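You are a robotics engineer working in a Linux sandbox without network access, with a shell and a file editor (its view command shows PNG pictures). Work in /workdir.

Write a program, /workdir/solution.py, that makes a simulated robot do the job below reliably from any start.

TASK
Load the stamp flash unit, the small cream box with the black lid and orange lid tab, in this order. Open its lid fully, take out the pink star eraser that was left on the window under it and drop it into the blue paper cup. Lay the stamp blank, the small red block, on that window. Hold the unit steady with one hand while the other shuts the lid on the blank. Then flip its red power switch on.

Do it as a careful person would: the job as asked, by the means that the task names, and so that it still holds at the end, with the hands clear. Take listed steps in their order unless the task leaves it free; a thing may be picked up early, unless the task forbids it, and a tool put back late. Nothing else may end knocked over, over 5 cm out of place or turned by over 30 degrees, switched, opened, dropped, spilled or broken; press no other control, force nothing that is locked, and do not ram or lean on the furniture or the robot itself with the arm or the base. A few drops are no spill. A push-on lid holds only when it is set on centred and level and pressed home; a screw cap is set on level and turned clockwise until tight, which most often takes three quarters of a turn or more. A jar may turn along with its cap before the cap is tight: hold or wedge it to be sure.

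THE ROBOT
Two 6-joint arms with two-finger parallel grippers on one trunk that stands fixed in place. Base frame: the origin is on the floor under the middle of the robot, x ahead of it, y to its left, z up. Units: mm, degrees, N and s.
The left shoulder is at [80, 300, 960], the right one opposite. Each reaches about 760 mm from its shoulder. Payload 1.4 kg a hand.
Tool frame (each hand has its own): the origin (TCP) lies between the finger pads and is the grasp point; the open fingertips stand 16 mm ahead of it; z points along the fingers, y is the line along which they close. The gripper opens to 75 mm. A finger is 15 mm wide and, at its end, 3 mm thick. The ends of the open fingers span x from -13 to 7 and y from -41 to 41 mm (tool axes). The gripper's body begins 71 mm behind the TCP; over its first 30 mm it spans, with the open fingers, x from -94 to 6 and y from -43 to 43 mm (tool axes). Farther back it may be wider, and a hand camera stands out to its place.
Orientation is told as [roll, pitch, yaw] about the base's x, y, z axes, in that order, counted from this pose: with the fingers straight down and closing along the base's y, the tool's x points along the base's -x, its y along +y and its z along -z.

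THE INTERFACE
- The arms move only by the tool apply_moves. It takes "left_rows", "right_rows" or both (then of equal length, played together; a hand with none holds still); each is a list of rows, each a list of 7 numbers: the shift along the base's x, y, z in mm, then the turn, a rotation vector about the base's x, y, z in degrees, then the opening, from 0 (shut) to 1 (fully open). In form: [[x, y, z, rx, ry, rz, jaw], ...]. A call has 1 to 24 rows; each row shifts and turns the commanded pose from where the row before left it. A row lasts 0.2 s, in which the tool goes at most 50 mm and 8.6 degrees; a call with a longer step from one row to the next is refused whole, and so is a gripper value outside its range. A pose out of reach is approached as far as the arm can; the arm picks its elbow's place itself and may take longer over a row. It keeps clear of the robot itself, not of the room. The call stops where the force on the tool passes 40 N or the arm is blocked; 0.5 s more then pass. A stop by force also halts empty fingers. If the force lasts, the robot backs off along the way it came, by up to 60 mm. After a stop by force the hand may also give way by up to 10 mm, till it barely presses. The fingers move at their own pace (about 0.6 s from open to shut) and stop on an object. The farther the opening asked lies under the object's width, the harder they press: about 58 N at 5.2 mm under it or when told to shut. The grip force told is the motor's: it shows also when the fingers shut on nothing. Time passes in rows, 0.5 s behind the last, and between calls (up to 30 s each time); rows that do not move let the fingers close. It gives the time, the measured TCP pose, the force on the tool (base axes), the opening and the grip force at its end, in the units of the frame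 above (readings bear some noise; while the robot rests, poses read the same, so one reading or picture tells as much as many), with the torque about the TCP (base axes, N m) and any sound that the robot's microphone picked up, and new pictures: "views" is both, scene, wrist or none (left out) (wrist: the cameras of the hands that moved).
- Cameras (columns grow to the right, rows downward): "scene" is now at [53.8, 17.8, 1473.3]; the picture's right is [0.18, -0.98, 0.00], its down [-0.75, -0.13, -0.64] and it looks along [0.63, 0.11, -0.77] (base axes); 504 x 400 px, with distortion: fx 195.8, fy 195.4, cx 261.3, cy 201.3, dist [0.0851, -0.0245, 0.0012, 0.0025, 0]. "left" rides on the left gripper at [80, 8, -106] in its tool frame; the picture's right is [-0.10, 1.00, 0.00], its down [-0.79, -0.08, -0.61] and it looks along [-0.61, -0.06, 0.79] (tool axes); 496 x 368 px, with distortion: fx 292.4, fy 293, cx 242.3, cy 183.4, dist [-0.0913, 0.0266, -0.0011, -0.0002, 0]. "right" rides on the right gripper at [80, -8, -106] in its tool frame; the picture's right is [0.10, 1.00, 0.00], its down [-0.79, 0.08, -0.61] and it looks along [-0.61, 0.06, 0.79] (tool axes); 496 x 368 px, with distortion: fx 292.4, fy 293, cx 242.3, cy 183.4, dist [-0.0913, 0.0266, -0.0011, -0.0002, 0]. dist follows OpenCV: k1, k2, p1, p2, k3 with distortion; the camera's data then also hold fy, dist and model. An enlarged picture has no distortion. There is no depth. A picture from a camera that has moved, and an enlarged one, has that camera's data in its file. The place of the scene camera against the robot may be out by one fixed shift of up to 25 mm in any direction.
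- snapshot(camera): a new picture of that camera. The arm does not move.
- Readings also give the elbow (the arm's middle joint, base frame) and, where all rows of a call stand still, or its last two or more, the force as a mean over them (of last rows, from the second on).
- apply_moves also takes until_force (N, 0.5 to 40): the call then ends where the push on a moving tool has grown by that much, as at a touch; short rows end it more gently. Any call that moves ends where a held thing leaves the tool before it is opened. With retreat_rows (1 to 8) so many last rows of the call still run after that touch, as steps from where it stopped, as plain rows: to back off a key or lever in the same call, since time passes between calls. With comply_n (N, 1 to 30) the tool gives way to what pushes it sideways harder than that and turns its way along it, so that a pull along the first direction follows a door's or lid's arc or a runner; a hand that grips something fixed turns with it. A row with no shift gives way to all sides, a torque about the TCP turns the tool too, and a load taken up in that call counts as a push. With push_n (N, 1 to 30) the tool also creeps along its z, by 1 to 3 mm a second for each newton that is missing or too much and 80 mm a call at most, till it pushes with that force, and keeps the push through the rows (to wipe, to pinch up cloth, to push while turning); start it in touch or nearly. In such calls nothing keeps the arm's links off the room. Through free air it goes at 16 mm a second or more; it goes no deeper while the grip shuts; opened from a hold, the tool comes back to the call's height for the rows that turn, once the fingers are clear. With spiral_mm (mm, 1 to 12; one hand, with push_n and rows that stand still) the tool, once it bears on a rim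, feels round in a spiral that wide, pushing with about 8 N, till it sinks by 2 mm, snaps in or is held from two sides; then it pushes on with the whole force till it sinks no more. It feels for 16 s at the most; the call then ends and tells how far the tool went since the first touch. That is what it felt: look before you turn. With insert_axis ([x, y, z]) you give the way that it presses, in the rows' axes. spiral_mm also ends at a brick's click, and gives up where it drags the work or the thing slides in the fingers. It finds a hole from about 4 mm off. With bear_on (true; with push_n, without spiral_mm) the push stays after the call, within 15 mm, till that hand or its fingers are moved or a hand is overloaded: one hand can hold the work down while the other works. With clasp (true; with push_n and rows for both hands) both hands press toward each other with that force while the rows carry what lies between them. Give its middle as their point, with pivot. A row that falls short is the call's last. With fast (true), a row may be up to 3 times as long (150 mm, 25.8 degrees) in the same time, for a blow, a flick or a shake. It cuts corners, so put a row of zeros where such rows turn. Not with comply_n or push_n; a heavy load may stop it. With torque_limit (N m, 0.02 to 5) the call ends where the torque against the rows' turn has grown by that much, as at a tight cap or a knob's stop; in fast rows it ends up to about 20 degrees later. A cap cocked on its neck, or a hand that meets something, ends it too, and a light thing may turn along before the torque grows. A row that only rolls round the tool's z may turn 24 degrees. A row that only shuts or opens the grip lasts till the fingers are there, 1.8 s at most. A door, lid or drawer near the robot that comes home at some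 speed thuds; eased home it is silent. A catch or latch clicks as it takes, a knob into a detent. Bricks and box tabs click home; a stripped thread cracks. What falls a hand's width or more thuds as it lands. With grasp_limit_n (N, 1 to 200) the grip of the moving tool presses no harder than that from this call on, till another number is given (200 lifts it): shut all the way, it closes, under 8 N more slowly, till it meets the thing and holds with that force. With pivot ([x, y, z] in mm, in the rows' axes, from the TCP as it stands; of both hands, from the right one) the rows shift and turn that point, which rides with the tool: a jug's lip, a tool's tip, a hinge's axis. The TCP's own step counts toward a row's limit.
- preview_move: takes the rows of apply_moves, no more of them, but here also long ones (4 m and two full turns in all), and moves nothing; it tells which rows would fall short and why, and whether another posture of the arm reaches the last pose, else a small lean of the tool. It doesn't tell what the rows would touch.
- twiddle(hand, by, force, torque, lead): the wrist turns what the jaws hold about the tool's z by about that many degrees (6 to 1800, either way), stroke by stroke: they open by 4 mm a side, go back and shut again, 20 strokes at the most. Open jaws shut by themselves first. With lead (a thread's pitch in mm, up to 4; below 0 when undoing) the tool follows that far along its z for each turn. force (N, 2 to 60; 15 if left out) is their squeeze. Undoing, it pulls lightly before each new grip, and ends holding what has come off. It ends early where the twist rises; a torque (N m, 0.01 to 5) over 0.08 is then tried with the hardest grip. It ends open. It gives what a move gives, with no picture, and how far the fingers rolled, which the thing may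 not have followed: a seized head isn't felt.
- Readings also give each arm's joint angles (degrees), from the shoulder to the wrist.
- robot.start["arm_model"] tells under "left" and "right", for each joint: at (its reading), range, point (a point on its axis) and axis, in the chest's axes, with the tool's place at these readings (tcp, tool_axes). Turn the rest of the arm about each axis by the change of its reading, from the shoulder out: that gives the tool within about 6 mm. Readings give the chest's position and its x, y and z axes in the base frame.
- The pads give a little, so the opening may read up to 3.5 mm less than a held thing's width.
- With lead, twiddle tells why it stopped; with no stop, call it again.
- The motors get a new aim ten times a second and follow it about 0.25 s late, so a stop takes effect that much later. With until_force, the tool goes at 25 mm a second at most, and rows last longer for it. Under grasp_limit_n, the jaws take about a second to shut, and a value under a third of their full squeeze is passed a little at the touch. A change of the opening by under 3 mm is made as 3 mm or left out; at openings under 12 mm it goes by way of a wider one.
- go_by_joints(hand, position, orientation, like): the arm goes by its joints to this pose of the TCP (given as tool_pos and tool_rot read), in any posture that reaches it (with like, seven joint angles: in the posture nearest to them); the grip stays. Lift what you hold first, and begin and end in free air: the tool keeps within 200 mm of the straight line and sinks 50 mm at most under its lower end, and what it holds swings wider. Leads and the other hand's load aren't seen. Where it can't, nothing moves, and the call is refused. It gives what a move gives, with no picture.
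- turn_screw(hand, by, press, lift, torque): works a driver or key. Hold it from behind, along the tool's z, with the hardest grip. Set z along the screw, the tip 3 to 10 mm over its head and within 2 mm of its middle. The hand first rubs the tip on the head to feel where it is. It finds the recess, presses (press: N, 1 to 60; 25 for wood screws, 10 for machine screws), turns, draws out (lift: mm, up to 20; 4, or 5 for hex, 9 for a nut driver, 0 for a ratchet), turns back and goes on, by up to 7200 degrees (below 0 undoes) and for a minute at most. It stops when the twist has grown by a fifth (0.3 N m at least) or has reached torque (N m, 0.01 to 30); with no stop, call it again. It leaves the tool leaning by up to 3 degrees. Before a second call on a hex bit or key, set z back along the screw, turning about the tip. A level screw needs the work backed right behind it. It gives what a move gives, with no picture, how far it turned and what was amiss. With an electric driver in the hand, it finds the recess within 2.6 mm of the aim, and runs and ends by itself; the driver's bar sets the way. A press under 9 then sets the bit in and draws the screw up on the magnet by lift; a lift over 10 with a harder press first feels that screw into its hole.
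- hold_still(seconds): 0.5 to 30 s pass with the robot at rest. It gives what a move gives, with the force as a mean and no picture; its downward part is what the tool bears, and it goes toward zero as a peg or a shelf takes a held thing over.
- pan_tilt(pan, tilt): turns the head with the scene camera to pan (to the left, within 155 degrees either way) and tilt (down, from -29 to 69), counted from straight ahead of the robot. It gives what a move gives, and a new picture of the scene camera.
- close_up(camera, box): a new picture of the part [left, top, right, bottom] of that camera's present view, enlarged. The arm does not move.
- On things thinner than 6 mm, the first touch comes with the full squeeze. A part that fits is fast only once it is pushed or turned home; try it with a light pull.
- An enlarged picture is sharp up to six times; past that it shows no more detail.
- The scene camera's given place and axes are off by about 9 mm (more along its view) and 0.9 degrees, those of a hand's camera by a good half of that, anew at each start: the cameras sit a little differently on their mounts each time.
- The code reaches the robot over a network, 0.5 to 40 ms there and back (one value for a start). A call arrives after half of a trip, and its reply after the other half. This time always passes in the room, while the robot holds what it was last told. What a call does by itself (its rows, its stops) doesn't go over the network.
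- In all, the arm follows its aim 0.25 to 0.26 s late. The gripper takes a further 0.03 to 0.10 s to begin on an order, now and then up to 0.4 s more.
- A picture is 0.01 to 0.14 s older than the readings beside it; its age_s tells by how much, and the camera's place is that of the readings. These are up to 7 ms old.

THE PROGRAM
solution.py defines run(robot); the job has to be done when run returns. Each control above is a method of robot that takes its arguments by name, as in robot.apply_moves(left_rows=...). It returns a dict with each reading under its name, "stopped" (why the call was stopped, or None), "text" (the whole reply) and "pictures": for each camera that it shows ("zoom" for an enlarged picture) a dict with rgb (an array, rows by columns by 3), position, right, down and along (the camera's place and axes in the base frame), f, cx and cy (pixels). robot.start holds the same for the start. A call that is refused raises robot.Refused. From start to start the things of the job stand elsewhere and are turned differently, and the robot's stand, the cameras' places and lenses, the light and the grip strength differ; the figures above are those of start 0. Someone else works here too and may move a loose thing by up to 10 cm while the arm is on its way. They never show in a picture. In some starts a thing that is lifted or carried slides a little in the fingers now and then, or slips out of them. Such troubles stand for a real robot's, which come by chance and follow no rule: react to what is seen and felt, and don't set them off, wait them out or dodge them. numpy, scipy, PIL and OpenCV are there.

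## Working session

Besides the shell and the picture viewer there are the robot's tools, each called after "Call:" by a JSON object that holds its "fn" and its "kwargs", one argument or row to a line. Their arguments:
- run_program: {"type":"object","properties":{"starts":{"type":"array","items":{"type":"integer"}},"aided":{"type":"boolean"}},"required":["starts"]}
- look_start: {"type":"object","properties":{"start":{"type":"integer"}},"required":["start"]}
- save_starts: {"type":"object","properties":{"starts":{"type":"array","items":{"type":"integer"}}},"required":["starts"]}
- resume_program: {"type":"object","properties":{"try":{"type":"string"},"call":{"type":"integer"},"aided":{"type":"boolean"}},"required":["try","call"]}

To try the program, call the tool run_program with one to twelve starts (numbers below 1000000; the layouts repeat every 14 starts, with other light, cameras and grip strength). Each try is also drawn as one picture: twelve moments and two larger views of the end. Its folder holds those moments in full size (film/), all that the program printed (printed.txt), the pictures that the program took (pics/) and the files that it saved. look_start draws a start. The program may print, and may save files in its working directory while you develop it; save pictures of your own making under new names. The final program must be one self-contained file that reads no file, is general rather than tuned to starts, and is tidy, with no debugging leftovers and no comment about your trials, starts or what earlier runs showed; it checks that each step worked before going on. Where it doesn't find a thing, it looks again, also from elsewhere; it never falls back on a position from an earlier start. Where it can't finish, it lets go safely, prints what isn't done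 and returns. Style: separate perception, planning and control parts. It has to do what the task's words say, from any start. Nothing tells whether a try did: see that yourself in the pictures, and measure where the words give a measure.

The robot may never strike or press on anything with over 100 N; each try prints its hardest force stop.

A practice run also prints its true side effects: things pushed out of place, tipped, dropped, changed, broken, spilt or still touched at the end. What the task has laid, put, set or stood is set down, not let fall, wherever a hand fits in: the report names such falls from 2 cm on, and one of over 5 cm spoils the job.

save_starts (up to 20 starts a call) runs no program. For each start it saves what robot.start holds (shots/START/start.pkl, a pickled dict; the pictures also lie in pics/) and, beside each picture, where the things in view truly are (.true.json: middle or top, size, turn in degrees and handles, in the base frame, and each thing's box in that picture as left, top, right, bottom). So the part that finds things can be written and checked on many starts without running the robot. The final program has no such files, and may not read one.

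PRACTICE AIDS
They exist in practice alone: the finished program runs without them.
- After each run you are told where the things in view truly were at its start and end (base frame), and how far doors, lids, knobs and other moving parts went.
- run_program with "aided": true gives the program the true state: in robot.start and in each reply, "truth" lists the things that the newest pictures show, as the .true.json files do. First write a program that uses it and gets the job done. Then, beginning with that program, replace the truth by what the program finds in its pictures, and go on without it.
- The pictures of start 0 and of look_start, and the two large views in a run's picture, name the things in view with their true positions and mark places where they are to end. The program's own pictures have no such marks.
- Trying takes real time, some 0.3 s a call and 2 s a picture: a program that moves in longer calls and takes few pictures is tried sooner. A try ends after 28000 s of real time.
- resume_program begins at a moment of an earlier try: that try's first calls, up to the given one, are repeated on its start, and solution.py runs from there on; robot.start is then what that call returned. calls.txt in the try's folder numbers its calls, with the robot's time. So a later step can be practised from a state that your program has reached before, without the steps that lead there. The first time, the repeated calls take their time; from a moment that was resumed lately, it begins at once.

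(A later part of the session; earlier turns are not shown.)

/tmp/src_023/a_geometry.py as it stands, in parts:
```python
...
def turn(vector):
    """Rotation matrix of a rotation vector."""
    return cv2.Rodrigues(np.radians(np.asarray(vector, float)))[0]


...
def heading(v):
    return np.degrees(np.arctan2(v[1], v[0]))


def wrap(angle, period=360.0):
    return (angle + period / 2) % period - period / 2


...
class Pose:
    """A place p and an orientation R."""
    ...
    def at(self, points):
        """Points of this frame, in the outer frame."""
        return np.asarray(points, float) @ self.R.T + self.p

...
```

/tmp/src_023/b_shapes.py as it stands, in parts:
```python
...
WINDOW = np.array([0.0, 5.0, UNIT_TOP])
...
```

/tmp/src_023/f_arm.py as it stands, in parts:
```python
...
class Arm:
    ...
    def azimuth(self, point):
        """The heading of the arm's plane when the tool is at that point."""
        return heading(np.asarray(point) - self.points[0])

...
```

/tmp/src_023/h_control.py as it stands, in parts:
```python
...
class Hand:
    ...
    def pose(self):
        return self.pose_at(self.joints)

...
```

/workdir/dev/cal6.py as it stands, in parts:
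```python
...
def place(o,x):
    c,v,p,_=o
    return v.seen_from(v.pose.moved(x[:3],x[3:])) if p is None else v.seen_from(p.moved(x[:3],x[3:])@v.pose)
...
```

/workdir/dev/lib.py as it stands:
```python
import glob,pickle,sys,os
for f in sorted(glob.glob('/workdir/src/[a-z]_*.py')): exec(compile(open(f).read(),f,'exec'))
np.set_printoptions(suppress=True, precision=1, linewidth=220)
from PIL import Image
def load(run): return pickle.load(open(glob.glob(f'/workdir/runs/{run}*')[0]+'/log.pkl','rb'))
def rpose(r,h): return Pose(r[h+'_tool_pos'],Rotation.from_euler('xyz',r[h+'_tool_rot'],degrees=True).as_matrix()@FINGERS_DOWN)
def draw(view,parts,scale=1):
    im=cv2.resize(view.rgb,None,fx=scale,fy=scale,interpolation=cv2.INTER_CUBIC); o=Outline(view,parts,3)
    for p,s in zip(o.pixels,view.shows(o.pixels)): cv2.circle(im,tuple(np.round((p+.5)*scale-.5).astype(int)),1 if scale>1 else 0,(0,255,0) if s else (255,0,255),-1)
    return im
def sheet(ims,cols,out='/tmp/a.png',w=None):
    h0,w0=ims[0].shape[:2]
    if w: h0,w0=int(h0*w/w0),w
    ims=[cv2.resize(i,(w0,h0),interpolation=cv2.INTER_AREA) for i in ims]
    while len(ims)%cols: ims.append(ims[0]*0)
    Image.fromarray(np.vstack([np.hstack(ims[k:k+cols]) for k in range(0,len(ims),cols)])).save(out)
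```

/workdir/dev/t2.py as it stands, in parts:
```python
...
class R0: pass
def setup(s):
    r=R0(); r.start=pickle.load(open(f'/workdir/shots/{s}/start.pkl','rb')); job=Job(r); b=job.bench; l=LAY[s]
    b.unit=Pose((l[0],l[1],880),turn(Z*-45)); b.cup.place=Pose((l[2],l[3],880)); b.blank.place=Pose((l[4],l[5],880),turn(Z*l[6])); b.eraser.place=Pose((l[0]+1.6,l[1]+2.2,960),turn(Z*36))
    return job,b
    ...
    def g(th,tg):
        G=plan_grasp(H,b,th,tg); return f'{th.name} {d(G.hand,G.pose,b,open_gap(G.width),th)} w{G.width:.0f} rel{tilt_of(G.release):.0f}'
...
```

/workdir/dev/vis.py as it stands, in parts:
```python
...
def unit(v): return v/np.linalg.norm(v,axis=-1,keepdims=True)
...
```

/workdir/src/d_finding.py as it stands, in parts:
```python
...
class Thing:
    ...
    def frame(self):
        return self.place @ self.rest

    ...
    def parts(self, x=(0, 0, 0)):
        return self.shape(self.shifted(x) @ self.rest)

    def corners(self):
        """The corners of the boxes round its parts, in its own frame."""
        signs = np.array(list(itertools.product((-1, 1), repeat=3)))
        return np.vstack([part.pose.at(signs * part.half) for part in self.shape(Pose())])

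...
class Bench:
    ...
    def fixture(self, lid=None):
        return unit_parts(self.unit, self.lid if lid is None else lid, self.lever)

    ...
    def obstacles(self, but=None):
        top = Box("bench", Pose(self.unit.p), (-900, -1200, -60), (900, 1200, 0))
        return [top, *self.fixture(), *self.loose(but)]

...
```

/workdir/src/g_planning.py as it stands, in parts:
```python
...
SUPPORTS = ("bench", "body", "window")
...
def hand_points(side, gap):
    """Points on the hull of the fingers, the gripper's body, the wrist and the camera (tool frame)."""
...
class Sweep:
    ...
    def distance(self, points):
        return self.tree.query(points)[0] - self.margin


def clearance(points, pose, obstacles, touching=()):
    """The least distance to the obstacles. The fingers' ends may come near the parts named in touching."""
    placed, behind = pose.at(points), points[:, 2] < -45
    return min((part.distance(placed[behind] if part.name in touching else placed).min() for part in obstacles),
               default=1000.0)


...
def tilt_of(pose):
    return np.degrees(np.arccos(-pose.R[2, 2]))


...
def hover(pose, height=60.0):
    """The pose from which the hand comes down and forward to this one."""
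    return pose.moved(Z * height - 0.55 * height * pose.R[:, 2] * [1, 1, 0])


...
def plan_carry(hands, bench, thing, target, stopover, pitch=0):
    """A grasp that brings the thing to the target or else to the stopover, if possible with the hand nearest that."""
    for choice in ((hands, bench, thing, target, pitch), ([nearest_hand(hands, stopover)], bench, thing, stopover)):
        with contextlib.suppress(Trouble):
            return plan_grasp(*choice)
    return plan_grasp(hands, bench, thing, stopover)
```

View /tmp/a.png

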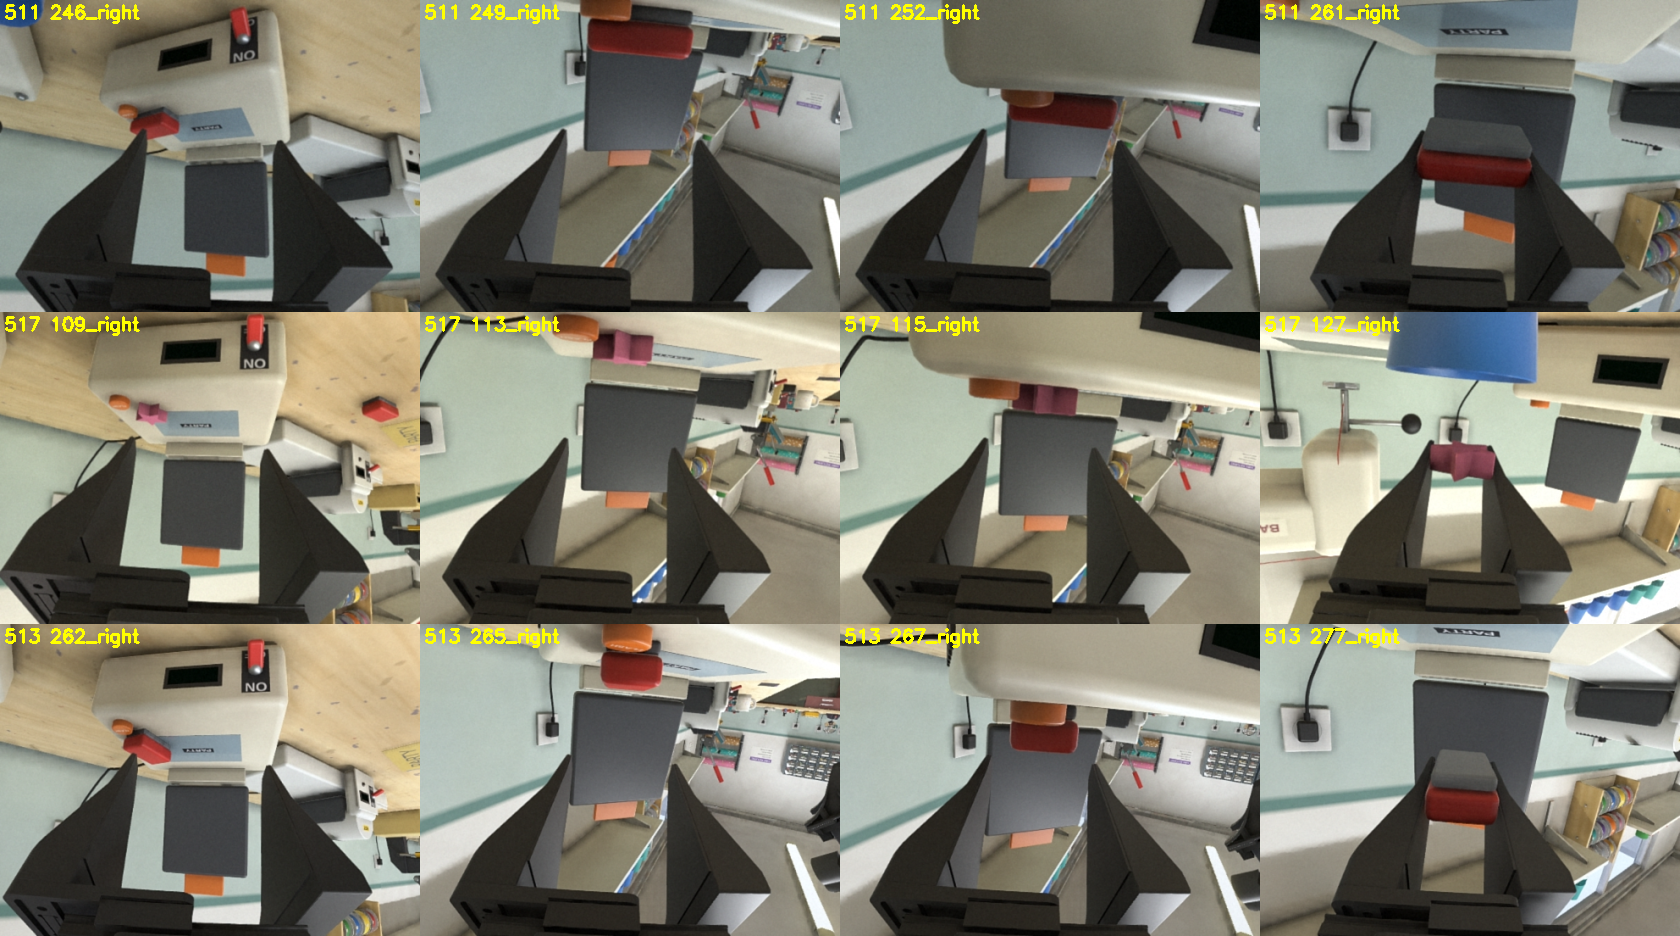

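```bash
cd /workdir; ls shots | tr '\n' ' '; ls shots/7 shots/7/pics; python3 - <<'E'
import json,glob
for s in (7,13,9):
    f=glob.glob(f'/workdir/shots/{s}/**/*scene*.true.json',recursive=True)[0]
    d=json.load(open(f))
    for t in (d if isinstance(d,list) else d.get('things',d)):
        n=json.dumps(t)
        if 'cup' in n or 'flash' in n: print(s,n[:300])
for r,ps in (('034_start511',['246','249','252','261']),('034_start517',['080','083','086','109','113','115','127','129']),('034_start513',['262','265','267','277'])):
    for p in ps:
        print(r,p,json.load(open(f'/workdir/runs/{r}/pics/{p}_right.json'))['position'])
E
sed -n 145,200p src/b_shapes.py; sed -n 1,70p src/d_finding.py; cat dev/build.sh; ls dev
```

```text
0 1 10 11 12 13 2 3 4 5 6 7 8 9 shots/7:
pics
start.pkl

shots/7/pics:
000_left.json
000_left.png
000_left.true.json
000_right.json
000_right.png
000_right.true.json
000_scene.json
000_scene.png
000_scene.true.json
7 {"name": "flash unit lid", "centre": [683.0, -37.0, 991.0], "handles": [[626.0, -94.0, 994.0]], "moves": "turns", "axis": [-0.71, 0.71, 0.0], "pivot": [730.0, 10.0, 990.0], "now": -0.0, "shut_open": [0.0, 100.0], "box": [236, 204, 281, 233]}
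7 {"name": "treat cup", "centre": [564.0, -260.0, 915.0], "size": [76.0, 74.0, 70.0], "yaw": 105.0, "tilt": 0, "foot_top_z": [880.0, 950.0], "box": [309, 238, 330, 264]}
7 {"name": "stamp flash unit", "centre": [670.0, -50.0, 931.0], "size": [200.0, 180.0, 102.0], "yaw": -45.0, "tilt": 0, "foot_top_z": [880.0, 982.0], "box": [231, 217, 293, 262]}
7 {"name": "stamp flash unit power switch", "centre": [547.0, -74.0, 916.0], "handles": [[543.0, -78.0, 913.0]], "moves": "turns", "axis": [-0.71, 0.71, 0.0], "pivot": [557.0, -64.0, 922.0], "now": -0.0, "shut_open": [0.0, 48.0], "box": [266, 252, 273, 259]}
7 {"name": "stamp flash unit flash button", "centre": [674.0, -145.0, 964.0], "handles": [[674.0, -145.0, 968.0]], "moves": "slides", "axis": [0.0, 0.0, -1.0], "now": -0.0, "shut_open": [0.0, 3.0], "box": [282, 221, 288, 226]}
13 {"name": "flash unit lid", "centre": [633.0, 63.0, 991.0], "handles": [[576.0, 6.0, 994.0]], "moves": "turns", "axis": [-0.71, 0.71, 0.0], "pivot": [680.0, 110.0, 990.0], "now": -0.0, "shut_open": [0.0, 100.0], "box": [192, 178, 248, 217]}
13 {"name": "treat cup", "centre": [510.0, -179.0, 915.0], "size": [76.0, 74.0, 70.0], "yaw": 40.0, "tilt": 0, "foot_top_z": [880.0, 950.0], "box": [287, 219, 312, 248]}
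13 {"name": "stamp flash unit", "centre": [620.0, 50.0, 931.0], "size": [200.0, 180.0, 102.0], "yaw": -45.0, "tilt": 0, "foot_top_z": [880.0, 982.0], "box": [187, 193, 264, 250]}
13 {"name": "stamp flash unit power switch", "centre": [497.0, 26.0, 916.0], "handles": [[493.0, 22.0, 913.0]], "moves": "turns", "axis": [-0.71, 0.71, 0.0], "pivot": [507.0, 36.0, 922.0], "now": -0.0, "shut_open": [0.0, 48.0], "box": [230, 237, 239, 246]}
13 {"name": "stamp flash unit flash button", "centre": [624.0, -45.0, 964.0], "handles": [[624.0, -45.0, 968.0]], "moves": "slides", "axis": [0.0, 0.0, -1.0], "now": -0.0, "shut_open": [0.0, 3.0], "box": [251, 199, 257, 205]}
9 {"name": "flash unit lid", "centre": [633.0, 63.0, 991.0], "handles": [[576.0, 6.0, 994.0]], "moves": "turns", "axis": [-0.71, 0.71, 0.0], "pivot": [680.0, 110.0, 990.0], "now": -0.0, "shut_open": [0.0, 100.0], "box": [257, 178, 304, 212]}
9 {"name": "treat cup", "centre": [502.0, -200.0, 915.0], "size": [76.0, 74.0, 70.0], "yaw": 37.0, "tilt": 0, "foot_top_z": [880.0, 950.0], "box": [340, 230, 369, 259]}
9 {"name": "stamp flash unit", "centre": [620.0, 50.0, 931.0], "size": [200.0, 180.0, 102.0], "yaw": -45.0, "tilt": 0, "foot_top_z": [880.0, 982.0], "box": [249, 193, 317, 240]}
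9 {"name": "stamp flash unit power switch", "centre": [497.0, 26.0, 916.0], "handles": [[493.0, 22.0, 913.0]], "moves": "turns", "axis": [-0.71, 0.71, 0.0], "pivot": [507.0, 36.0, 922.0], "now": -0.0, "shut_open": [0.0, 48.0], "box": [281, 231, 288, 239]}
9 {"name": "stamp flash unit flash button", "centre": [624.0, -45.0, 964.0], "handles": [[624.0, -45.0, 968.0]], "moves": "slides", "axis": [0.0, 0.0, -1.0], "now": -0.0, "shut_open": [0.0, 3.0], "box": [305, 202, 311, 207]}
034_start511 246 [404.8, -156.5, 1096.7]
034_start511 249 [602.7, -240.9, 970.8]
034_start511 252 [613.7, -224.2, 938.8]
034_start511 261 [532.1, -104.2, 1004.4]
034_start517 080 [387.7, -117.5, 1093.5]
034_start517 083 [567.3, -160.9, 999.3]
034_start517 086 [579.9, -142.7, 972.9]
034_start517 109 [382.7, -113.9, 1085.2]
034_start517 113 [535.0, -141.2, 986.4]
034_start517 115 [548.9, -128.7, 957.8]
034_start517 127 [383.6, -223.7, 950.9]
034_start517 129 [390.0, -225.3, 930.1]
034_start513 262 [378.0, -104.6, 1094.8]
034_start513 265 [572.8, -158.3, 997.9]
034_start513 267 [579.5, -138.2, 966.1]
034_start513 277 [482.9, -38.7, 1010.9]
UNIT_TOP = 80.0
WINDOW = np.array([0.0, 5.0, UNIT_TOP])
WINDOW_HALF = np.array([54.8, 39.7])
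TAB = np.array([0.0, -59.0, 120.0])
HINGE = np.array([0.0, 85.0, 110.0])
SWITCH = np.array([-70.0, -90.0, 42.0])
LID_HALF_WIDTH, LID_OPEN = 64.2, 100.0
LEVER_OFF, LEVER_ON = -24.0, 24.0
BOLD_PARTS = ("lid", "tab", "button", "display", "plate", "lever")  # these show in any light
CUP_RADIUS, CUP_HEIGHT = 37.4, 70.0


def lid_frame(unit, angle):
    return unit @ Pose(HINGE, turn(-X * angle))


def lever_frame(unit, angle):
    return unit @ Pose(SWITCH, turn(-X * angle))


def unit_parts(unit, lid_angle, lever_angle):
    lid, lever = lid_frame(unit, lid_angle), lever_frame(unit, lever_angle)
    return [Box("body", unit, (-100, -90, 5.5), (100, 90, UNIT_TOP), 10, "pale"),
            Box("lid", lid, (-LID_HALF_WIDTH, -129.5, -6.6), (LID_HALF_WIDTH, 4, 9.5), 4, "dark"),
            Box("tab", lid, (-28.6, -159, -1), (28.6, -130, 10.5), 2, "orange"),
            Box("hinge", unit, (-60, 75, UNIT_TOP), (60, 91, 100), 1),
            Box("window", unit, WINDOW - [*WINDOW_HALF, 0], WINDOW + [*WINDOW_HALF, 0.3], 0, "dark"),
            Cone("button", unit, np.array([70, -64, UNIT_TOP]), 7.2, (10.3, 10.3), "orange"),
            Box("display", unit, (-38.6, -90.8, 33.3), (18.2, -90, 57.7), 0, "dark"),
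            Box("plate", unit, (-82.5, -90.5, 17.5), (-57.5, -90, 66.8), 0, "dark"),
            Box("lever", lever, (-7, -27, -2.7), (7, -5, 2.7), 2, "red")]


def blank_parts(frame):
    return [Box("blank", frame, (-26.5, -15.3, 7.5), (26.5, 15.3, 22.8), 3, "red"),
            Box("blank foot", frame, (-24.8, -13.8, 0), (24.8, 13.8, 8), 1.5, "grey")]


def eraser_parts(frame):
    return [Star("eraser", frame, 18.7, 8.6, 13.5, "pink")]


def cup_parts(frame):
    return [Cone("cup", frame, np.zeros(3), CUP_HEIGHT, (28, CUP_RADIUS), "blue")]


def blinds(parts):
    """The same parts, only hiding what lies behind them."""
    parts = [copy.copy(part) for part in parts]
    for part in parts:
        part.shade = None
    return parts


# ======================================================================================================
# Perception: finding the things
# ======================================================================================================

WORK_AREA = ((280, 940), (-620, 620))  # x and y within the arms' reach
BENCH_HEIGHT = 880.0


class Thing:
    """A loose thing. place lies under its middle on its support; rest tells which of its sides is down."""

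    def __init__(self, name, shape, size, period, rests=(Pose(),)):
        self.name, self.shape, self.size, self.period, self.rests = name, shape, size, period, rests
        self.place, self.rest, self.shade = None, rests[0], shape(Pose())[0].shade
        self.tried = []  # grasp poses that did not get hold of it

    @property
    def frame(self):
        return self.place @ self.rest

    @property
    def upright(self):
        return self.rest is self.rests[0]

    def shifted(self, x):
        """Its place after a shift along x and y and a turn about z."""
        return self.place.moved((x[0], x[1], 0), Z * x[2])

    def parts(self, x=(0, 0, 0)):
        return self.shape(self.shifted(x) @ self.rest)

    def corners(self):
        """The corners of the boxes round its parts, in its own frame."""
        signs = np.array(list(itertools.product((-1, 1), repeat=3)))
        return np.vstack([part.pose.at(signs * part.half) for part in self.shape(Pose())])

    def share(self, fit):
        return fit.share(*(part.name for part in self.shape(Pose())))


class Bench:
    """What is known about the things on the bench."""

    def __init__(self):
        self.unit, self.lid, self.lever = None, 0.0, LEVER_OFF
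        self.cup = Thing("cup", cup_parts, 75, 1)
        self.eraser = Thing("eraser", eraser_parts, 30, 72, (Pose(), Pose((6.7, 0, 15.1), turn(Y * -90))))
        self.blank = Thing("blank", blank_parts, 42, 180,
                           (Pose(), Pose((0, 0, 22.8), turn(X * 180)),
                            *(Pose((0, 11.5 * way, 15.3), turn(X * 90 * way)) for way in (1, -1)),
                            *(Pose((-11.5 * way, 0, 26.5), turn(Y * 90 * way)) for way in (1, -1))))

    def fixture(self, lid=None):
        return unit_parts(self.unit, self.lid if lid is None else lid, self.lever)

    def loose(self, but=None):
        things = (self.cup, self.eraser, self.blank)
        return [part for thing in things if thing.place and thing is not but for part in thing.parts()]

    def obstacles(self, but=None):
        top = Box("bench", Pose(self.unit.p), (-900, -1200, -60), (900, 1200, 0))
        return [top, *self.fixture(), *self.loose(but)]

    def level_under(self, point):
        """The height of the surface under the point: the unit's top or the bench."""
        body = self.fixture()[0]
        return self.unit.p[2] + UNIT_TOP * (np.abs(self.unit.local(point)[:2]) < body.half[:2]).all()

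#!/bin/bash
cd /workdir
if [ "$1" = final ]; then cat src/[a-z]_*.py > solution.py; else cat src/[a-z]_*.py $1 dev/rec.py > solution.py; fi
python3 -c "import ast;ast.parse(open('/workdir/solution.py').read())" && wc -l solution.py
an1.py
an2.py
an3.py
an4.py
base.py
build.sh
cal1.py
cal2.py
cal3.py
cal4.py
cal5.py
cal6.py
cal7.py
e1.py
e2.py
e3.py
e4.py
e5.py
e_final.py
e_look.py
e_rare.py
e_slip.py
e_tip.py
e_under.py
ed.py
final_v1.py
final_v2.py
harvest.py
kin.py
lib.py
lid.sh
mont.py
n.sh
py.sh
rec.py
s.sh
sg.py
sights
t1.py
t10.py
t11.py
t12.py
t13.py
t14.py
t15.py
t2.py
t5.py
t6.py
t7.py
t8.py
t9.py
vis.py
```

```bash
cd /workdir; for f in dev/t1[1-5].py dev/base.py dev/ed.py dev/n.sh dev/py.sh; do echo "=== $f"; head -50 $f | cut -c1-220; done
```

```text
=== dev/t11.py
from t2 import *
F=[(3,11,48),(4,59,30),(8,57,1),(2,-39,49),(3,34,9),(8,57,10),(13,73,43),(2,0,51),(3,-16,41),(7,-20,40),(4,66,11),(6,15,52),(12,-30,44),(9,52,46),(11,-34,48),(0,16,50),(3,50,26),(8,25,23),(13,-8,44),(1,13,41),(7,70,42),(
def one(a):
    s,u,v=a; job,b=setup(s); b.lid=100; p=b.unit.at((u,v,80)); b.eraser.place=Pose(p); ob=b.obstacles(but=b.eraser); out=[]
    for gap,up,margin in ((60,2,4),(48,2,4),(48,6,4),(48,6,0)):
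        ok=[]
        for h in job.hands:
            for sw in range(-48,49,6):
                for t in np.arange(25,89,2.5):
                    pose=grip_pose(p+Z*up,h.arm.azimuth(p)+sw,t)
                    if clearance(hand_points(h.side,gap),pose,ob,SUPPORTS)>1 and h.joints_for(pose,margin=margin) is not None: ok.append((h.side[0],sw,t))
        out.append(f'{len(ok):3d} '+''.join(f'{k}{min(o[1] for o in ok if o[0]==k)}..{max(o[1] for o in ok if o[0]==k)}/t{min(o[2] for o in ok if o[0]==k):.0f}-{max(o[2] for o in ok if o[0]==k):.0f}' for k in 'lr' if any
    return f'{str(a):14s}'+'|'.join(out)
if __name__=='__main__':
    from multiprocessing import Pool
    print(*Pool(2).map(one,F),sep='\n')
=== dev/t12.py
from t2 import *
L=load('021_start2'); r=R0(); r.start=L[0][2]; job=Job(r); b=job.bench
b.unit=Pose((614,-27.8,881.4),turn(Z*-45)); b.lid=100; b.cup.place=Pose((470,-269.5,881.4)); b.blank.place=Pose((613,-22,961.4),turn(Z*150))
job.rig.state=L[216][2]; h=job.hands[1]; h.opening=8
job.rig.state=L[205][2]; d=b.unit.at((-49.5,-87.5,96.2))-h.pose.p; h.bias[6:]=d; print(d)
job.rig.state=L[216][2]; h.anchor(np.zeros(6))
goal=Pose((360,-400,1080),pointing(-18,45)); end=h.joints_for(goal); up=-np.eye(6)[1]; ob=b.obstacles(); P=h.hull()
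def near(j):
    pl=h.pose_at(j).at(P); k=min(ob,key=lambda o:o.distance(pl).min()); return f'{k.name[:4]}{k.distance(pl).min():.0f}'
print(h.aim,end)
for first in (0,5,12,23):
    route=[h.aim,h.aim+up*first,end]
    print(first,[[near(j) for j in np.linspace(a,c,int(np.abs(c-a).max()/2)+2)][:14] for a,c in zip(route,route[1:])])
import time; t=time.time(); print(plan_route(h,goal,P,ob), time.time()-t)
=== dev/t13.py
from sg import *
from multiprocessing import Pool
import collections
def one(f):
    rng=np.random.default_rng(1); out=[]
    for c in cases(f):
        for pert in (0,1):
            job,b,h,t=restore(c)
            if pert:
                h.bias=h.bias+Hand.BIAS_DRIFT*rng.normal(size=9)*(2.5 if c['caller']!='orient' else 4)*np.r_[[.6]*6,1,1,1]
            d0=norm(h.pose.p-c['pose'][0]); ok=job.sight(h,t); f_=FITS[-1]; del FITS[:]
            out.append((c['run'],c['n'],c['caller'],c['thing'],pert,c['ok'],ok,d0,norm(h.pose.p-c['pose'][0]),sh(f_),round(c['lid'])))
    return out
if __name__=='__main__':
    R=sum(Pool(2).map(one,[os.path.basename(f)[:-4] for f in sorted(glob.glob(f'sights/{sys.argv[1]}.pkl'))],1),[])
    G=collections.defaultdict(list)
    for r in R:
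        G[r[2],r[3],r[10]>50,r[4]].append(r)
        if r[5]!=r[6] or (r[5] and r[8]>5): print(*r[:7],'%.1f %.1f'%r[7:9],r[9])
    for k,g in sorted(G.items(),key=str): print(k,len(g),'ok',sum(r[6] for r in g),'prior %.1f'%np.median([r[7] for r in g]),'after',np.percentile([r[8] for r in g if r[5]],[50,90,100]))
=== dev/t14.py
from t2 import *
def desc(h,b,tg,*el):
    try: p=plan_peek(h,b,tg,*el)
    except Trouble: return h.side[0]+' ----------'
    e=(p@h.mount).p-tg; return f'{h.side[0]} e{np.degrees(np.arcsin(e[2]/norm(e))):.0f} d{norm(e):.0f} t{tilt_of(p):.0f} c{clearance(hand_points(h.side,75),p,b.obstacles()):.0f} j{h.joints_for(p)[2]:.0f}'
for s in range(14):
    job,b=setup(s); b.lid=100; b.eraser.place=None; c0=b.cup.place; o=[]
    for d in ((0,0),(90,0),(-90,0),(0,-90),(-30,90)):
        b.cup.place=c0.moved((*d,0)); o.append(desc(nearest_hand(job.hands,b.cup.place.p),b,b.cup.place.at(Z*30),70,64,58))
    b.cup.place=c0; b.lid=0; b.blank.place=Pose(b.unit.at(WINDOW))
    print(s,' | '.join(o),'|| under',*[desc(h,b,b.unit.at(WINDOW+Z*12),5) for h in job.hands],'|| find',*[desc(h,b,b.unit.p+[-70,SIDES[h.side]*170,0],60,50) for h in job.hands])
=== dev/t15.py
from sg import *
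from t2 import LAY,setup,tr
from multiprocessing import Pool
import time
def biases():
    out=[]
    for f in sorted(glob.glob('sights/*.pkl')):
        run=os.path.basename(f)[:-4]; s=int(run.split('start')[1])%14; cs=list(cases(run)); o={}
        for side in SIDES:
            mine=[c for c in cs if c['side']==side]
            if len(mine)>2: o[side]=(mine[1]['bias'],mine[-1]['bias'],mine[1]['mount'])
        if len(o)==2:
            u=cs[0]['unit']; out.append((run,u[0]-[LAY[s][0],LAY[s][1],880],wrap(Pose(*u).yaw+45),o))
    return out
def one(a):
    s,(run,du,dy,o),k=a; job,b=setup(s); H=job.hands; fails=[]; t0=time.time(); rng=np.random.default_rng(s*1000+k)
    for h in H: h.bias=o[h.side][k%2].copy(); h.mount=Pose(*o[h.side][2])
    b.unit=b.unit.moved(du,Z*dy)
    for t in (b.cup,b.blank,b.eraser): t.place=t.place.moved(du)
    b.eraser.place=b.eraser.place.moved(np.zeros(3),Z*rng.uniform(0,72))
    def T(name,f):
        try: return f()
        except Trouble as e: fails.append(f'{name}: {e}')
    for h in H: T('outlook',lambda:plan_outlook(h,b))
    r=T('fork',lambda:plan_fork(H,b)); info=''
    if r:
        h,edge=r; p=fork_pose(h,b.unit,edge,105,17); info+=f'depth {lid_frame(b.unit,105).local(p.at(Z*16))[0]+LID_HALF_WIDTH:.0f}'
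    b.lid=100; mouth,stop=b.cup.place.at(Z*90),b.unit.at((-15,-55,80))
    g=T('eraser',lambda:plan_carry(H,b,b.eraser,mouth,stop))
    if g and np.allclose(g.release.p,stop): fails.append('eraser relay')
    b.eraser.place=None
    T('peek',lambda:plan_peek(nearest_hand(H,b.cup.place.p),b,b.cup.place.at(Z*30),70,64,58))
    g=T('blank',lambda:plan_carry(H,b,b.blank,b.unit.at(WINDOW),b.unit.p+[-160,200,0]))
    if g and norm(g.release.p-b.unit.at(WINDOW))>1: fails.append('blank relay')
    b.blank.place=Pose(b.unit.at(WINDOW))
    if r: T('hold',lambda:plan_hold(H[1],b,h,edge))
    b.lid=0
    for hh in H: T('under '+hh.side,lambda:plan_peek(hh,b,b.unit.at(WINDOW+Z*12),3))
    T('flip',lambda:plan_flip(H,b))
    print(s,run,k,info,fails,f'{time.time()-t0:.0f}s',flush=True)
if __name__=='__main__':
    B=biases(); print(len(B))
    Pool(2).map(one,[(s,bb,k) for k,bb in enumerate(B) for s in (3,4,8,1,12,0,5,9,13,2,10,6,7,11)],1)
=== dev/base.py
import pickle
def proj(p,X):
    d=np.array(X,float)-p['position']
    x,y,z=d@p['right'],d@p['down'],d@p['along']
    x/=z;y/=z
    if 'dist' in p:
        k1,k2,p1,p2,k3=p['dist']; r2=x*x+y*y; g=1+k1*r2+k2*r2*r2
        x,y=x*g+2*p1*x*y+p2*(r2+2*x*x), y*g+p1*(r2+2*y*y)+2*p2*x*y
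    return p['cx']+p['f']*x, p['cy']+p.get('fy',p['f'])*y
class Dev:
    def __init__(s,robot):
        s.robot=robot; s.r=robot.start; s.log=[('start',robot.start)]
        s.arms={k:Arm(robot.start,k) for k in ('left','right')}
        s.jaw={k:min(1,s.r[k+'_finger_gap']/75) for k in s.arms}
        s.T={t['name']:t for t in robot.start.get('truth',[])}
    def keep(s,tag,r):
        s.log.append((tag,r))
        if 'left_tool_pos' in r: s.r=r
        for t in r.get('truth',[]): s.T[t['name']]=t
        return r
    def pose(s,h): return np.array(s.r[h+'_tool_pos']),rpy_to_R(s.r[h+'_tool_rot'])
    def q(s,h): return np.array(s.r[h+'_joint angles'])[[0,1,3,4,5,6]]
    def rows(s,poses,jaw):
        return [[*(b[0]-a[0]),*np.degrees(Rot.from_matrix(b[1]@a[1].T).as_rotvec()),jaw] for a,b in zip(poses,poses[1:])]
    def play(s,h,rows,tag='',**kw):
        rows=[[float(x) for x in r] for r in rows]
        views=kw.pop('views',None)
        for i in range(0,len(rows),24):
            k=dict(kw)
            if views and i+24>=len(rows): k['views']=views
            r=s.keep(tag,s.robot.apply_moves(**{h+'_rows':rows[i:i+24]},**k))
            if r['stopped']: break
        return r
    def report(s,h,tag,p=None,R=None):
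        pp,RR=s.pose(h); r=s.r
        extra=[f'{k}: {v}' for k,v in r.items() if ('reach' in k or 'sound' in k or 'heard' in k)]
        e='' if p is None else f'err {np.round(pp-p,1)} {np.round(np.degrees(Rot.from_matrix(RR@R.T).as_rotvec()),1)}'
        print(f"{len(s.log)-1} {tag} {h} t={r['time']} p={pp} {e} F={r[h+'_ft_force']} gap={r[h+'_finger_gap']} {r['stopped'] or ''} {extra or ''}")
    def joint(s,h,p,R,jaw=None,tag='',**kw):
        a=s.arms[h]; p=np.array(p,float); q0=s.q(h); q1,e=a.ik(p,R,q0)
        if e>1: print('UNREACHABLE',tag,e,q1)
        if jaw is not None: s.jaw[h]=jaw
        n=2
        while True:
            P=[a.fk(q0+(q1-q0)*t) for t in np.linspace(0,1,n+1)]
            rows=np.array(s.rows(P,s.jaw[h]))
            if np.linalg.norm(rows[:,:3],axis=1).max()<30 and np.linalg.norm(rows[:,3:6],axis=1).max()<7: break
            n+=1
        r=s.play(h,rows,tag,**kw); s.report(h,tag,p,R); return r
    def line(s,h,p,R=None,jaw=None,step=20,tag='',**kw):
=== dev/ed.py
S={}
def edit(p):
    S['p']='/workdir/'+p; S['s']=open(S['p']).read()
def save(): open(S['p'],'w').write(S['s'])
def rep(a,b):
    assert S['s'].count(a)==1,(a,S['s'].count(a)); S['s']=S['s'].replace(a,b); save()
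def between(a,b,new):
    s=S['s']; assert s.count(a)==1,(a,s.count(a)); i=s.index(a); j=s.index(b,i); S['s']=s[:i]+new+s[j:]; save()
=== dev/n.sh
#!/bin/bash
# n.sh run from to : compact notes
awk -v a=$2 -v b=$3 '{n=substr($1,2)+0; if(n>=a&&n<=b)print}' /workdir/runs/$1/notes.txt | sed 's/  */ /g; s/\[ /[/g; s/np.float64//g' | grep -v "${4:-ZZZ}" | cut -c1-${W:-190}
=== dev/py.sh
#!/bin/bash
cd /workdir/dev; PYTHONPATH=.:$PYTHONPATH python3 "$@"
```

```bash
cd /workdir; cat dev/t2.py | cut -c1-240; cat dev/rec.py | cut -c1-200; nproc
```

```text
from lib import *
import time
LAY={0:(670,100,503,-138,491,156,-154),1:(670,-100,570,-331,581,103,90),2:(620,-50,476,-292,477,172,-12),3:(720,50,603,-145,631,254,91),4:(720,50,567,-211,595,232,-72),5:(620,-100,473,-353,479,183,119),6:(670,-100,510,-348,534,76,-30),7:(67
class R0: pass
def setup(s):
    r=R0(); r.start=pickle.load(open(f'/workdir/shots/{s}/start.pkl','rb')); job=Job(r); b=job.bench; l=LAY[s]
    b.unit=Pose((l[0],l[1],880),turn(Z*-45)); b.cup.place=Pose((l[2],l[3],880)); b.blank.place=Pose((l[4],l[5],880),turn(Z*l[6])); b.eraser.place=Pose((l[0]+1.6,l[1]+2.2,960),turn(Z*36))
    return job,b
def d(h,p,b,gap=60,but=None,t=SUPPORTS): return f'{h.side[0]} t{tilt_of(p):.0f} sw{wrap(heading(p.R[:,2])-h.arm.azimuth(p.p)):.0f} j3={h.joints_for(p)[2]:.0f} c{clearance(hand_points(h.side,gap),p,b.obstacles(but),t):.0f}'
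def tr(f):
    try: return f()
    except Trouble as e: return str(e)
def one(s):
    job,b=setup(s); H=job.hands; t0=time.time(); out=[]
    h,edge=plan_fork(H,b); out.append(f'fork {h.side[0]}{edge} j3 {[round(h.joints_for(fork_pose(h,b.unit,edge,a,17))[2]) for a in (0,104)]}'); b.lid=100
    def g(th,tg):
        G=plan_grasp(H,b,th,tg); return f'{th.name} {d(G.hand,G.pose,b,open_gap(G.width),th)} w{G.width:.0f} rel{tilt_of(G.release):.0f}'
    out.append(tr(lambda:g(b.eraser,b.cup.place.at(Z*90)))); b.eraser.place=None; out.append(tr(lambda:g(b.blank,b.unit.at(WINDOW))))
    b.blank.place=Pose(b.unit.at(WINDOW))
    def hold():
        p=plan_hold(H[1],b,h,edge); sw=np.vstack([fork_pose(h,b.unit,edge,a,dd).at(hand_points('left',34)) for a in range(-4,70,6) for dd in (-45,17)])
        return f'hold u{b.unit.local(p.at(FINGERTIP))[0]:.0f} {d(H[1],p,b,0)} hh{Sweep(sw,0).distance(p.at(hand_points("right",0))).min():.0f} lid{clearance(hand_points("right",0),p,[q for a in range(0,50,3) for q in b.fixture(a)[1:3]]):.0f
    out.append(tr(hold)); b.lid=0
    def pinch():
        hh,p=plan_flip(H,b); return f'pinch t{tilt_of(p):.0f} off{wrap(heading(p.R[:,2])-45):.0f} {hh.side[0]}'
    out.append(tr(pinch)); out.append(tr(lambda:'peek t%.0f'%tilt_of(plan_peek(H[1],b,b.cup.place.at(Z*30),70))))
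    return f'{s} '+' | '.join(out)+f' {time.time()-t0:.0f}s'
if __name__=='__main__':
    from multiprocessing import Pool
    print(*Pool(os.cpu_count()).map(one,range(14)),sep='\n')


# ---- development recorder (not part of the final program)
import pickle as _pickle, traceback as _tb
np.set_printoptions(suppress=True, precision=1, linewidth=220)
class _Rec:
    def __init__(s, robot):
        s._r=robot; s.start=robot.start; s.Refused=robot.Refused; s.log=[('start',{},robot.start)]; s.T={}; s._t(robot.start)
    def _t(s,r):
        for t in r.get('truth',[]): s.T[t['name']]=t
    def __getattr__(s,n):
        f=getattr(s._r,n)
        def g(**k):
            r=f(**k); s.log.append((n,k,r)); s._t(r)
            odd={a:b for a,b in r.items() if (a=='stopped' and b) or 'hand' in a or 'sound' in a or 'hear' in a or 'micro' in a}
            if odd: note('   !',str(odd)[:200])
            return r
        return g
_notes=[]; _rec=None; _job=None
def note(*a): _notes.append(f'[{len(_rec.log)-1}] '+' '.join(f'{x:.2f}' if isinstance(x,(float,np.floating)) else str(x) for x in a))
def _draw(view,parts,name):
    im=view.rgb.copy(); o=Outline(view,parts,3)
    for p,s in zip(o.pixels,view.shows(o.pixels)): cv2.circle(im,tuple(np.round(p).astype(int)),0,(0,255,0) if s else (255,0,255),-1)
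    cv2.imwrite(f'd{len(_rec.log)-1:03d}_{name}.png',im[...,::-1])
def _wrap(owner,name,after=None,before=None):
    f=owner[name] if isinstance(owner,dict) else getattr(owner,name)
    def g(*a,**k):
        pre=before(*a,**k) if before else None
        r=f(*a,**k)
        if after: after(r,pre,*a,**k)
        return r
    g.__name__=name
    owner.__setitem__(name,g) if isinstance(owner,dict) else setattr(owner,name,g)
_U=lambda p:_job.bench.unit.local(p) if _job.bench.unit else p
_V=lambda p:p@_job.bench.unit.R if _job.bench.unit else p
def _init(r,pre,job,robot):
    global _job; _job=job
_wrap(Job,'__init__',_init)
for _n in 'survey open_lid bin_eraser lay_blank shut_lid switch_on take set_down drop_in_cup eraser_is_in_cup fork_lid swing_lid unfork_lid'.split():
    _wrap(Job,_n,None,lambda job,*a,_n=_n,**k:note('==',_n,job.attempt,'t',job.rig.state['time']))
_fits=[]
_wrap(Fit,'__init__',lambda r,pre,f,*a,**k:_fits.append(f) or _fits.__delitem__(slice(0,-3)))
def _sh(f): return f'share {f.share():.2f} '+' '.join(f'{k[:3]}{a}/{b}' for k,(a,b) in f.matched.items())
def _fix(r,pre,h,view,parts,*a):
    f=_fits[-1]; note('  fix',h.side,'OK' if r is not None else 'FAIL',_U(h.pose.p),'d',_V(h.pose.p-pre.p),turn_between(pre.R,h.pose.R),'x',f.x[9:],_sh(f))
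    x=f.x.copy(); x[:9]*=r is None; v,p=f.model(np.linalg.lstsq(f.root,x,rcond=None)[0]); _draw(v,p+(h.load.shape(h.pose@h.hold) if h.load else []),'fix')
_wrap(Hand,'fix',_fix,lambda h,*a:h.pose)
_wrap(Hand,'calibrate_mount',lambda r,pre,h:note('  mount',h.side,_fits[-1].x,_fits[-1].share()))
_wrap(globals(),'fit_hold',lambda r,pre,*a:note('  hold',_fits[-1].x,_sh(_fits[-1])))
_wrap(Hand,'settle',lambda r,pre,h,g,*a:note('  settle',h.side,_U(g.p),'err',_V(h.pose.p-g.p),turn_between(g.R,h.pose.R),'n',len(_rec.log)-pre),lambda *a:len(_rec.log))
_wrap(Hand,'push',lambda r,pre,h,g,F,*a:note('  push',h.side,'F',_V(F),'lag',_V(h.pose.p-g.p),'rot',_V(turn_between(g.R,h.pose.R)),'ft',_V(h.read('ft_force')),'ang %.1f'%fork_angle(_job.bench.unit,h.p
_wrap(Hand,'set_gap',lambda r,pre,h,g,*a,**k:note('  gap',h.side,float(g),h.gap,float(h.read('grasp_force'))))
_wrap(Head,'find_unit',lambda r,pre,h:note('  unit',r and (r.p,round(r.yaw,1)),h.error,_sh(_fits[-1])))
def _fu(r,pre,view,b,*a): note('  fit_unit',r,b.unit.p,b.unit.yaw,'lid',float(b.lid),b.lever,_sh(_fits[-1])); _draw(view,b.fixture(),'unit')
_wrap(globals(),'fit_unit',_fu)
def _ft(r,pre,view,b,t,spot):
    note('  thing',t.name,r,*((t.place.p,'u',_U(t.place.p),round(t.place.yaw),t.rests.index(t.rest)) if r else (spot,)))
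    _draw(view,t.parts() if r else [],t.name) if r else None
_wrap(globals(),'fit_thing',_ft)
_wrap(globals(),'fit_lever',lambda r,pre,v,b:note('  lever',r,float(b.lever),[round(f.share('lever'),2) for f in _fits]))
_wrap(Job,'bear_down',lambda r,pre,j,h,p:note('  bear',h.read('ft_force'),_V(h.pose.p-p.p)))
_wrap(Hand,'travel',lambda r,pre,h,g,o:note('  travel',h.side,'err',h.pose.p-g.p))
_wrap(globals(),'pink_in_cup',lambda r,pre,*a:note('  pink',r))
_wrap(globals(),'plan_grasp',lambda r,pre,*a:note('  grasp',r.hand.side,'tilt',tilt_of(r.pose),'w',r.width,'rel',tilt_of(r.release),'pitch',r.pitch,'to',_U(r.release.p),'az',heading(r.pose.R[:,2]),hea
def _ru(r,pre,view,b):
    f=_fits[-1]; note('  under',r,_U(view.pose.p),f.x,_sh(f)); _draw(view.seen_from(view.pose.moved(f.x[:3],f.x[3:])),b.fixture()+b.blank.parts(),'under')
_wrap(globals(),'blank_in_gap',_ru)
_run=run
def run(robot):
    global _rec
    _rec=_Rec(robot)
    import builtins
    globals()['print']=lambda *a:(note('PRINT',*a),builtins.print(*a))
    try: _run(_rec)
    except Exception: note(_tb.format_exc()); raise
    finally:
        _pickle.dump(_rec.log,open('log.pkl','wb')); open('notes.txt','w').write('\n'.join(_notes)+'\n')
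2
```

```bash
cd /workdir; cat > dev/t16.py <<'E'
from t2 import *
from multiprocessing import Pool
def case(k):
    rng=np.random.default_rng(k); s=int(rng.integers(14)); job,b=setup(s); b.lid=100
    kind=k%3
    if kind==2:
        u,v=rng.uniform(30,62),rng.uniform(-52,-20)
    else:
        a,r=rng.uniform(0,6.283),rng.uniform(30,70); u,v=r*np.cos(a),5+r*np.sin(a); v=min(v,50)
    p=b.unit.at((u,v,80))
    if k%2: t=b.eraser; t.place=Pose(p,turn(Z*rng.uniform(0,72))); tg,st=b.cup.place.at(Z*90),b.unit.at((-15,-55,80))
    else: t=b.blank; b.eraser.place=None; t.place=Pose(p,turn(Z*rng.uniform(0,180))); tg,st=b.unit.at(WINDOW),b.unit.p+[-160,200,0]
    bt=b.fixture()[5]
    if bt.distance(np.vstack([t.frame.at(t.corners()*[.8,.8,.2]),[p]])).min()<1: return None
    t0=time.time()
    try: g=plan_carry(job.hands,b,t,tg,st)
    except Trouble as e: return (k,s,t.name,round(u),round(v),None)
    P=hand_points(g.hand.side,g.opening); ob=b.obstacles(but=t)
    cup=[clearance(P,hover(g.pose,h),b.cup.parts()) for h in (0,10,20,30,45,60)]
    rest=[clearance(P,hover(g.pose,h),[o for o in ob if o.name!='cup'],SUPPORTS) for h in (0,10,20,30,45,60)]
    return (k,s,t.name,round(u),round(v),g.hand.side[0],round(tilt_of(g.pose)),round(wrap(heading(g.pose.R[:,2])-g.hand.arm.azimuth(p))),np.round(cup).astype(int).tolist(),np.round(rest).astype(int).tolist(),'relay' if np.allclose(g.release.p,st) else '',round(time.time()-t0,1))
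if __name__=='__main__':
    R=[r for r in Pool(2).map(case,range(int(sys.argv[1])),1) if r]
    pickle.dump(R,open(sys.argv[2],'wb'))
    ok=[r for r in R if r[5]]
    print(len(R),'no plan',[r[:5] for r in R if not r[5]],'relay',sum(bool(r[10]) for r in ok),'time',np.mean([r[11] for r in ok]))
    for lim in (0,5,10,15,20): print(lim,'cup',sum(min(r[8])<lim for r in ok),'rest',sum(min(r[9])<lim for r in ok))
    for r in ok:
        if min(r[8])<10 or min(r[9])<1: print(*r)
E
time dev/py.sh t16.py 200 /tmp/before.pkl
```

```text
189 no plan [(0, 11, 'blank', -4, 36), (3, 11, 'eraser', 5, 50), (6, 6, 'blank', -25, 42), (10, 10, 'blank', 17, 50), (20, 12, 'blank', 45, -48), (36, 5, 'blank', -53, 44), (75, 9, 'eraser', 32, 50), (79, 1, 'eraser', 60, 34), (80, 12, 'blank', 31, -51), (81, 0, 'eraser', 16, 50), (106, 7, 'blank', 34, 14), (110, 8, 'blank', 46, -29), (111, 6, 'eraser', 24, 49), (116, 3, 'blank', 58, -21), (117, 1, 'eraser', 30, 50), (120, 4, 'blank', 37, 19), (121, 3, 'eraser', -19, 50), (126, 4, 'blank', 30, -7), (129, 7, 'eraser', 7, 50), (130, 10, 'blank', 37, 25), (135, 6, 'eraser', -13, 50), (142, 0, 'blank', 44, 40), (144, 4, 'blank', 39, 20), (145, 7, 'eraser', -8, 50), (152, 9, 'blank', 38, -50), (162, 7, 'blank', 6, 50), (166, 12, 'blank', 28, 50), (172, 4, 'blank', 47, -20), (176, 3, 'blank', 35, -22), (190, 4, 'blank', 60, 40), (193, 8, 'eraser', -1, 50), (195, 3, 'eraser', 53, 36)] relay 0 time 0.7070063694267517
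0 cup 3 rest 0
5 cup 6 rest 26
10 cup 9 rest 46
15 cup 13 rest 70
20 cup 16 rest 95
11 1 eraser 46 -33 r 70 43 [12, 6, -1, 3, 13, 23] [10, 17, 24, 31, 43, 55]  0.4
35 1 eraser 45 -22 r 65 36 [15, 9, 8, 16, 26, 37] [14, 21, 28, 35, 45, 57]  0.4
47 1 eraser 54 -37 r 75 49 [15, 9, 2, -4, 0, 12] [13, 18, 25, 32, 44, 57]  0.4
109 7 eraser 33 -45 r 55 24 [3, 12, 22, 32, 47, 62] [5, 10, 15, 25, 40, 55]  0.6
140 8 blank 50 -29 r 80 17 [32, 25, 18, 12, 1, 6] [5, 13, 22, 31, 44, 58]  0.4
150 7 blank 56 -21 r 75 43 [23, 17, 11, 6, 6, 18] [20, 26, 33, 40, 52, 63]  0.3
173 11 eraser 46 -43 r 75 36 [3, -2, -7, -11, -1, 11] [3, 11, 19, 27, 40, 55]  0.4
183 13 eraser 47 -28 r 65 32 [15, 9, 9, 16, 26, 37] [16, 22, 29, 35, 45, 57]  0.5
185 3 eraser 47 -40 r 72 4 [6, 3, 2, 1, 6, 20] [3, 11, 19, 28, 43, 58]  4.6
real	1m45.609s
user	3m24.773s
sys	0m0.272s
```

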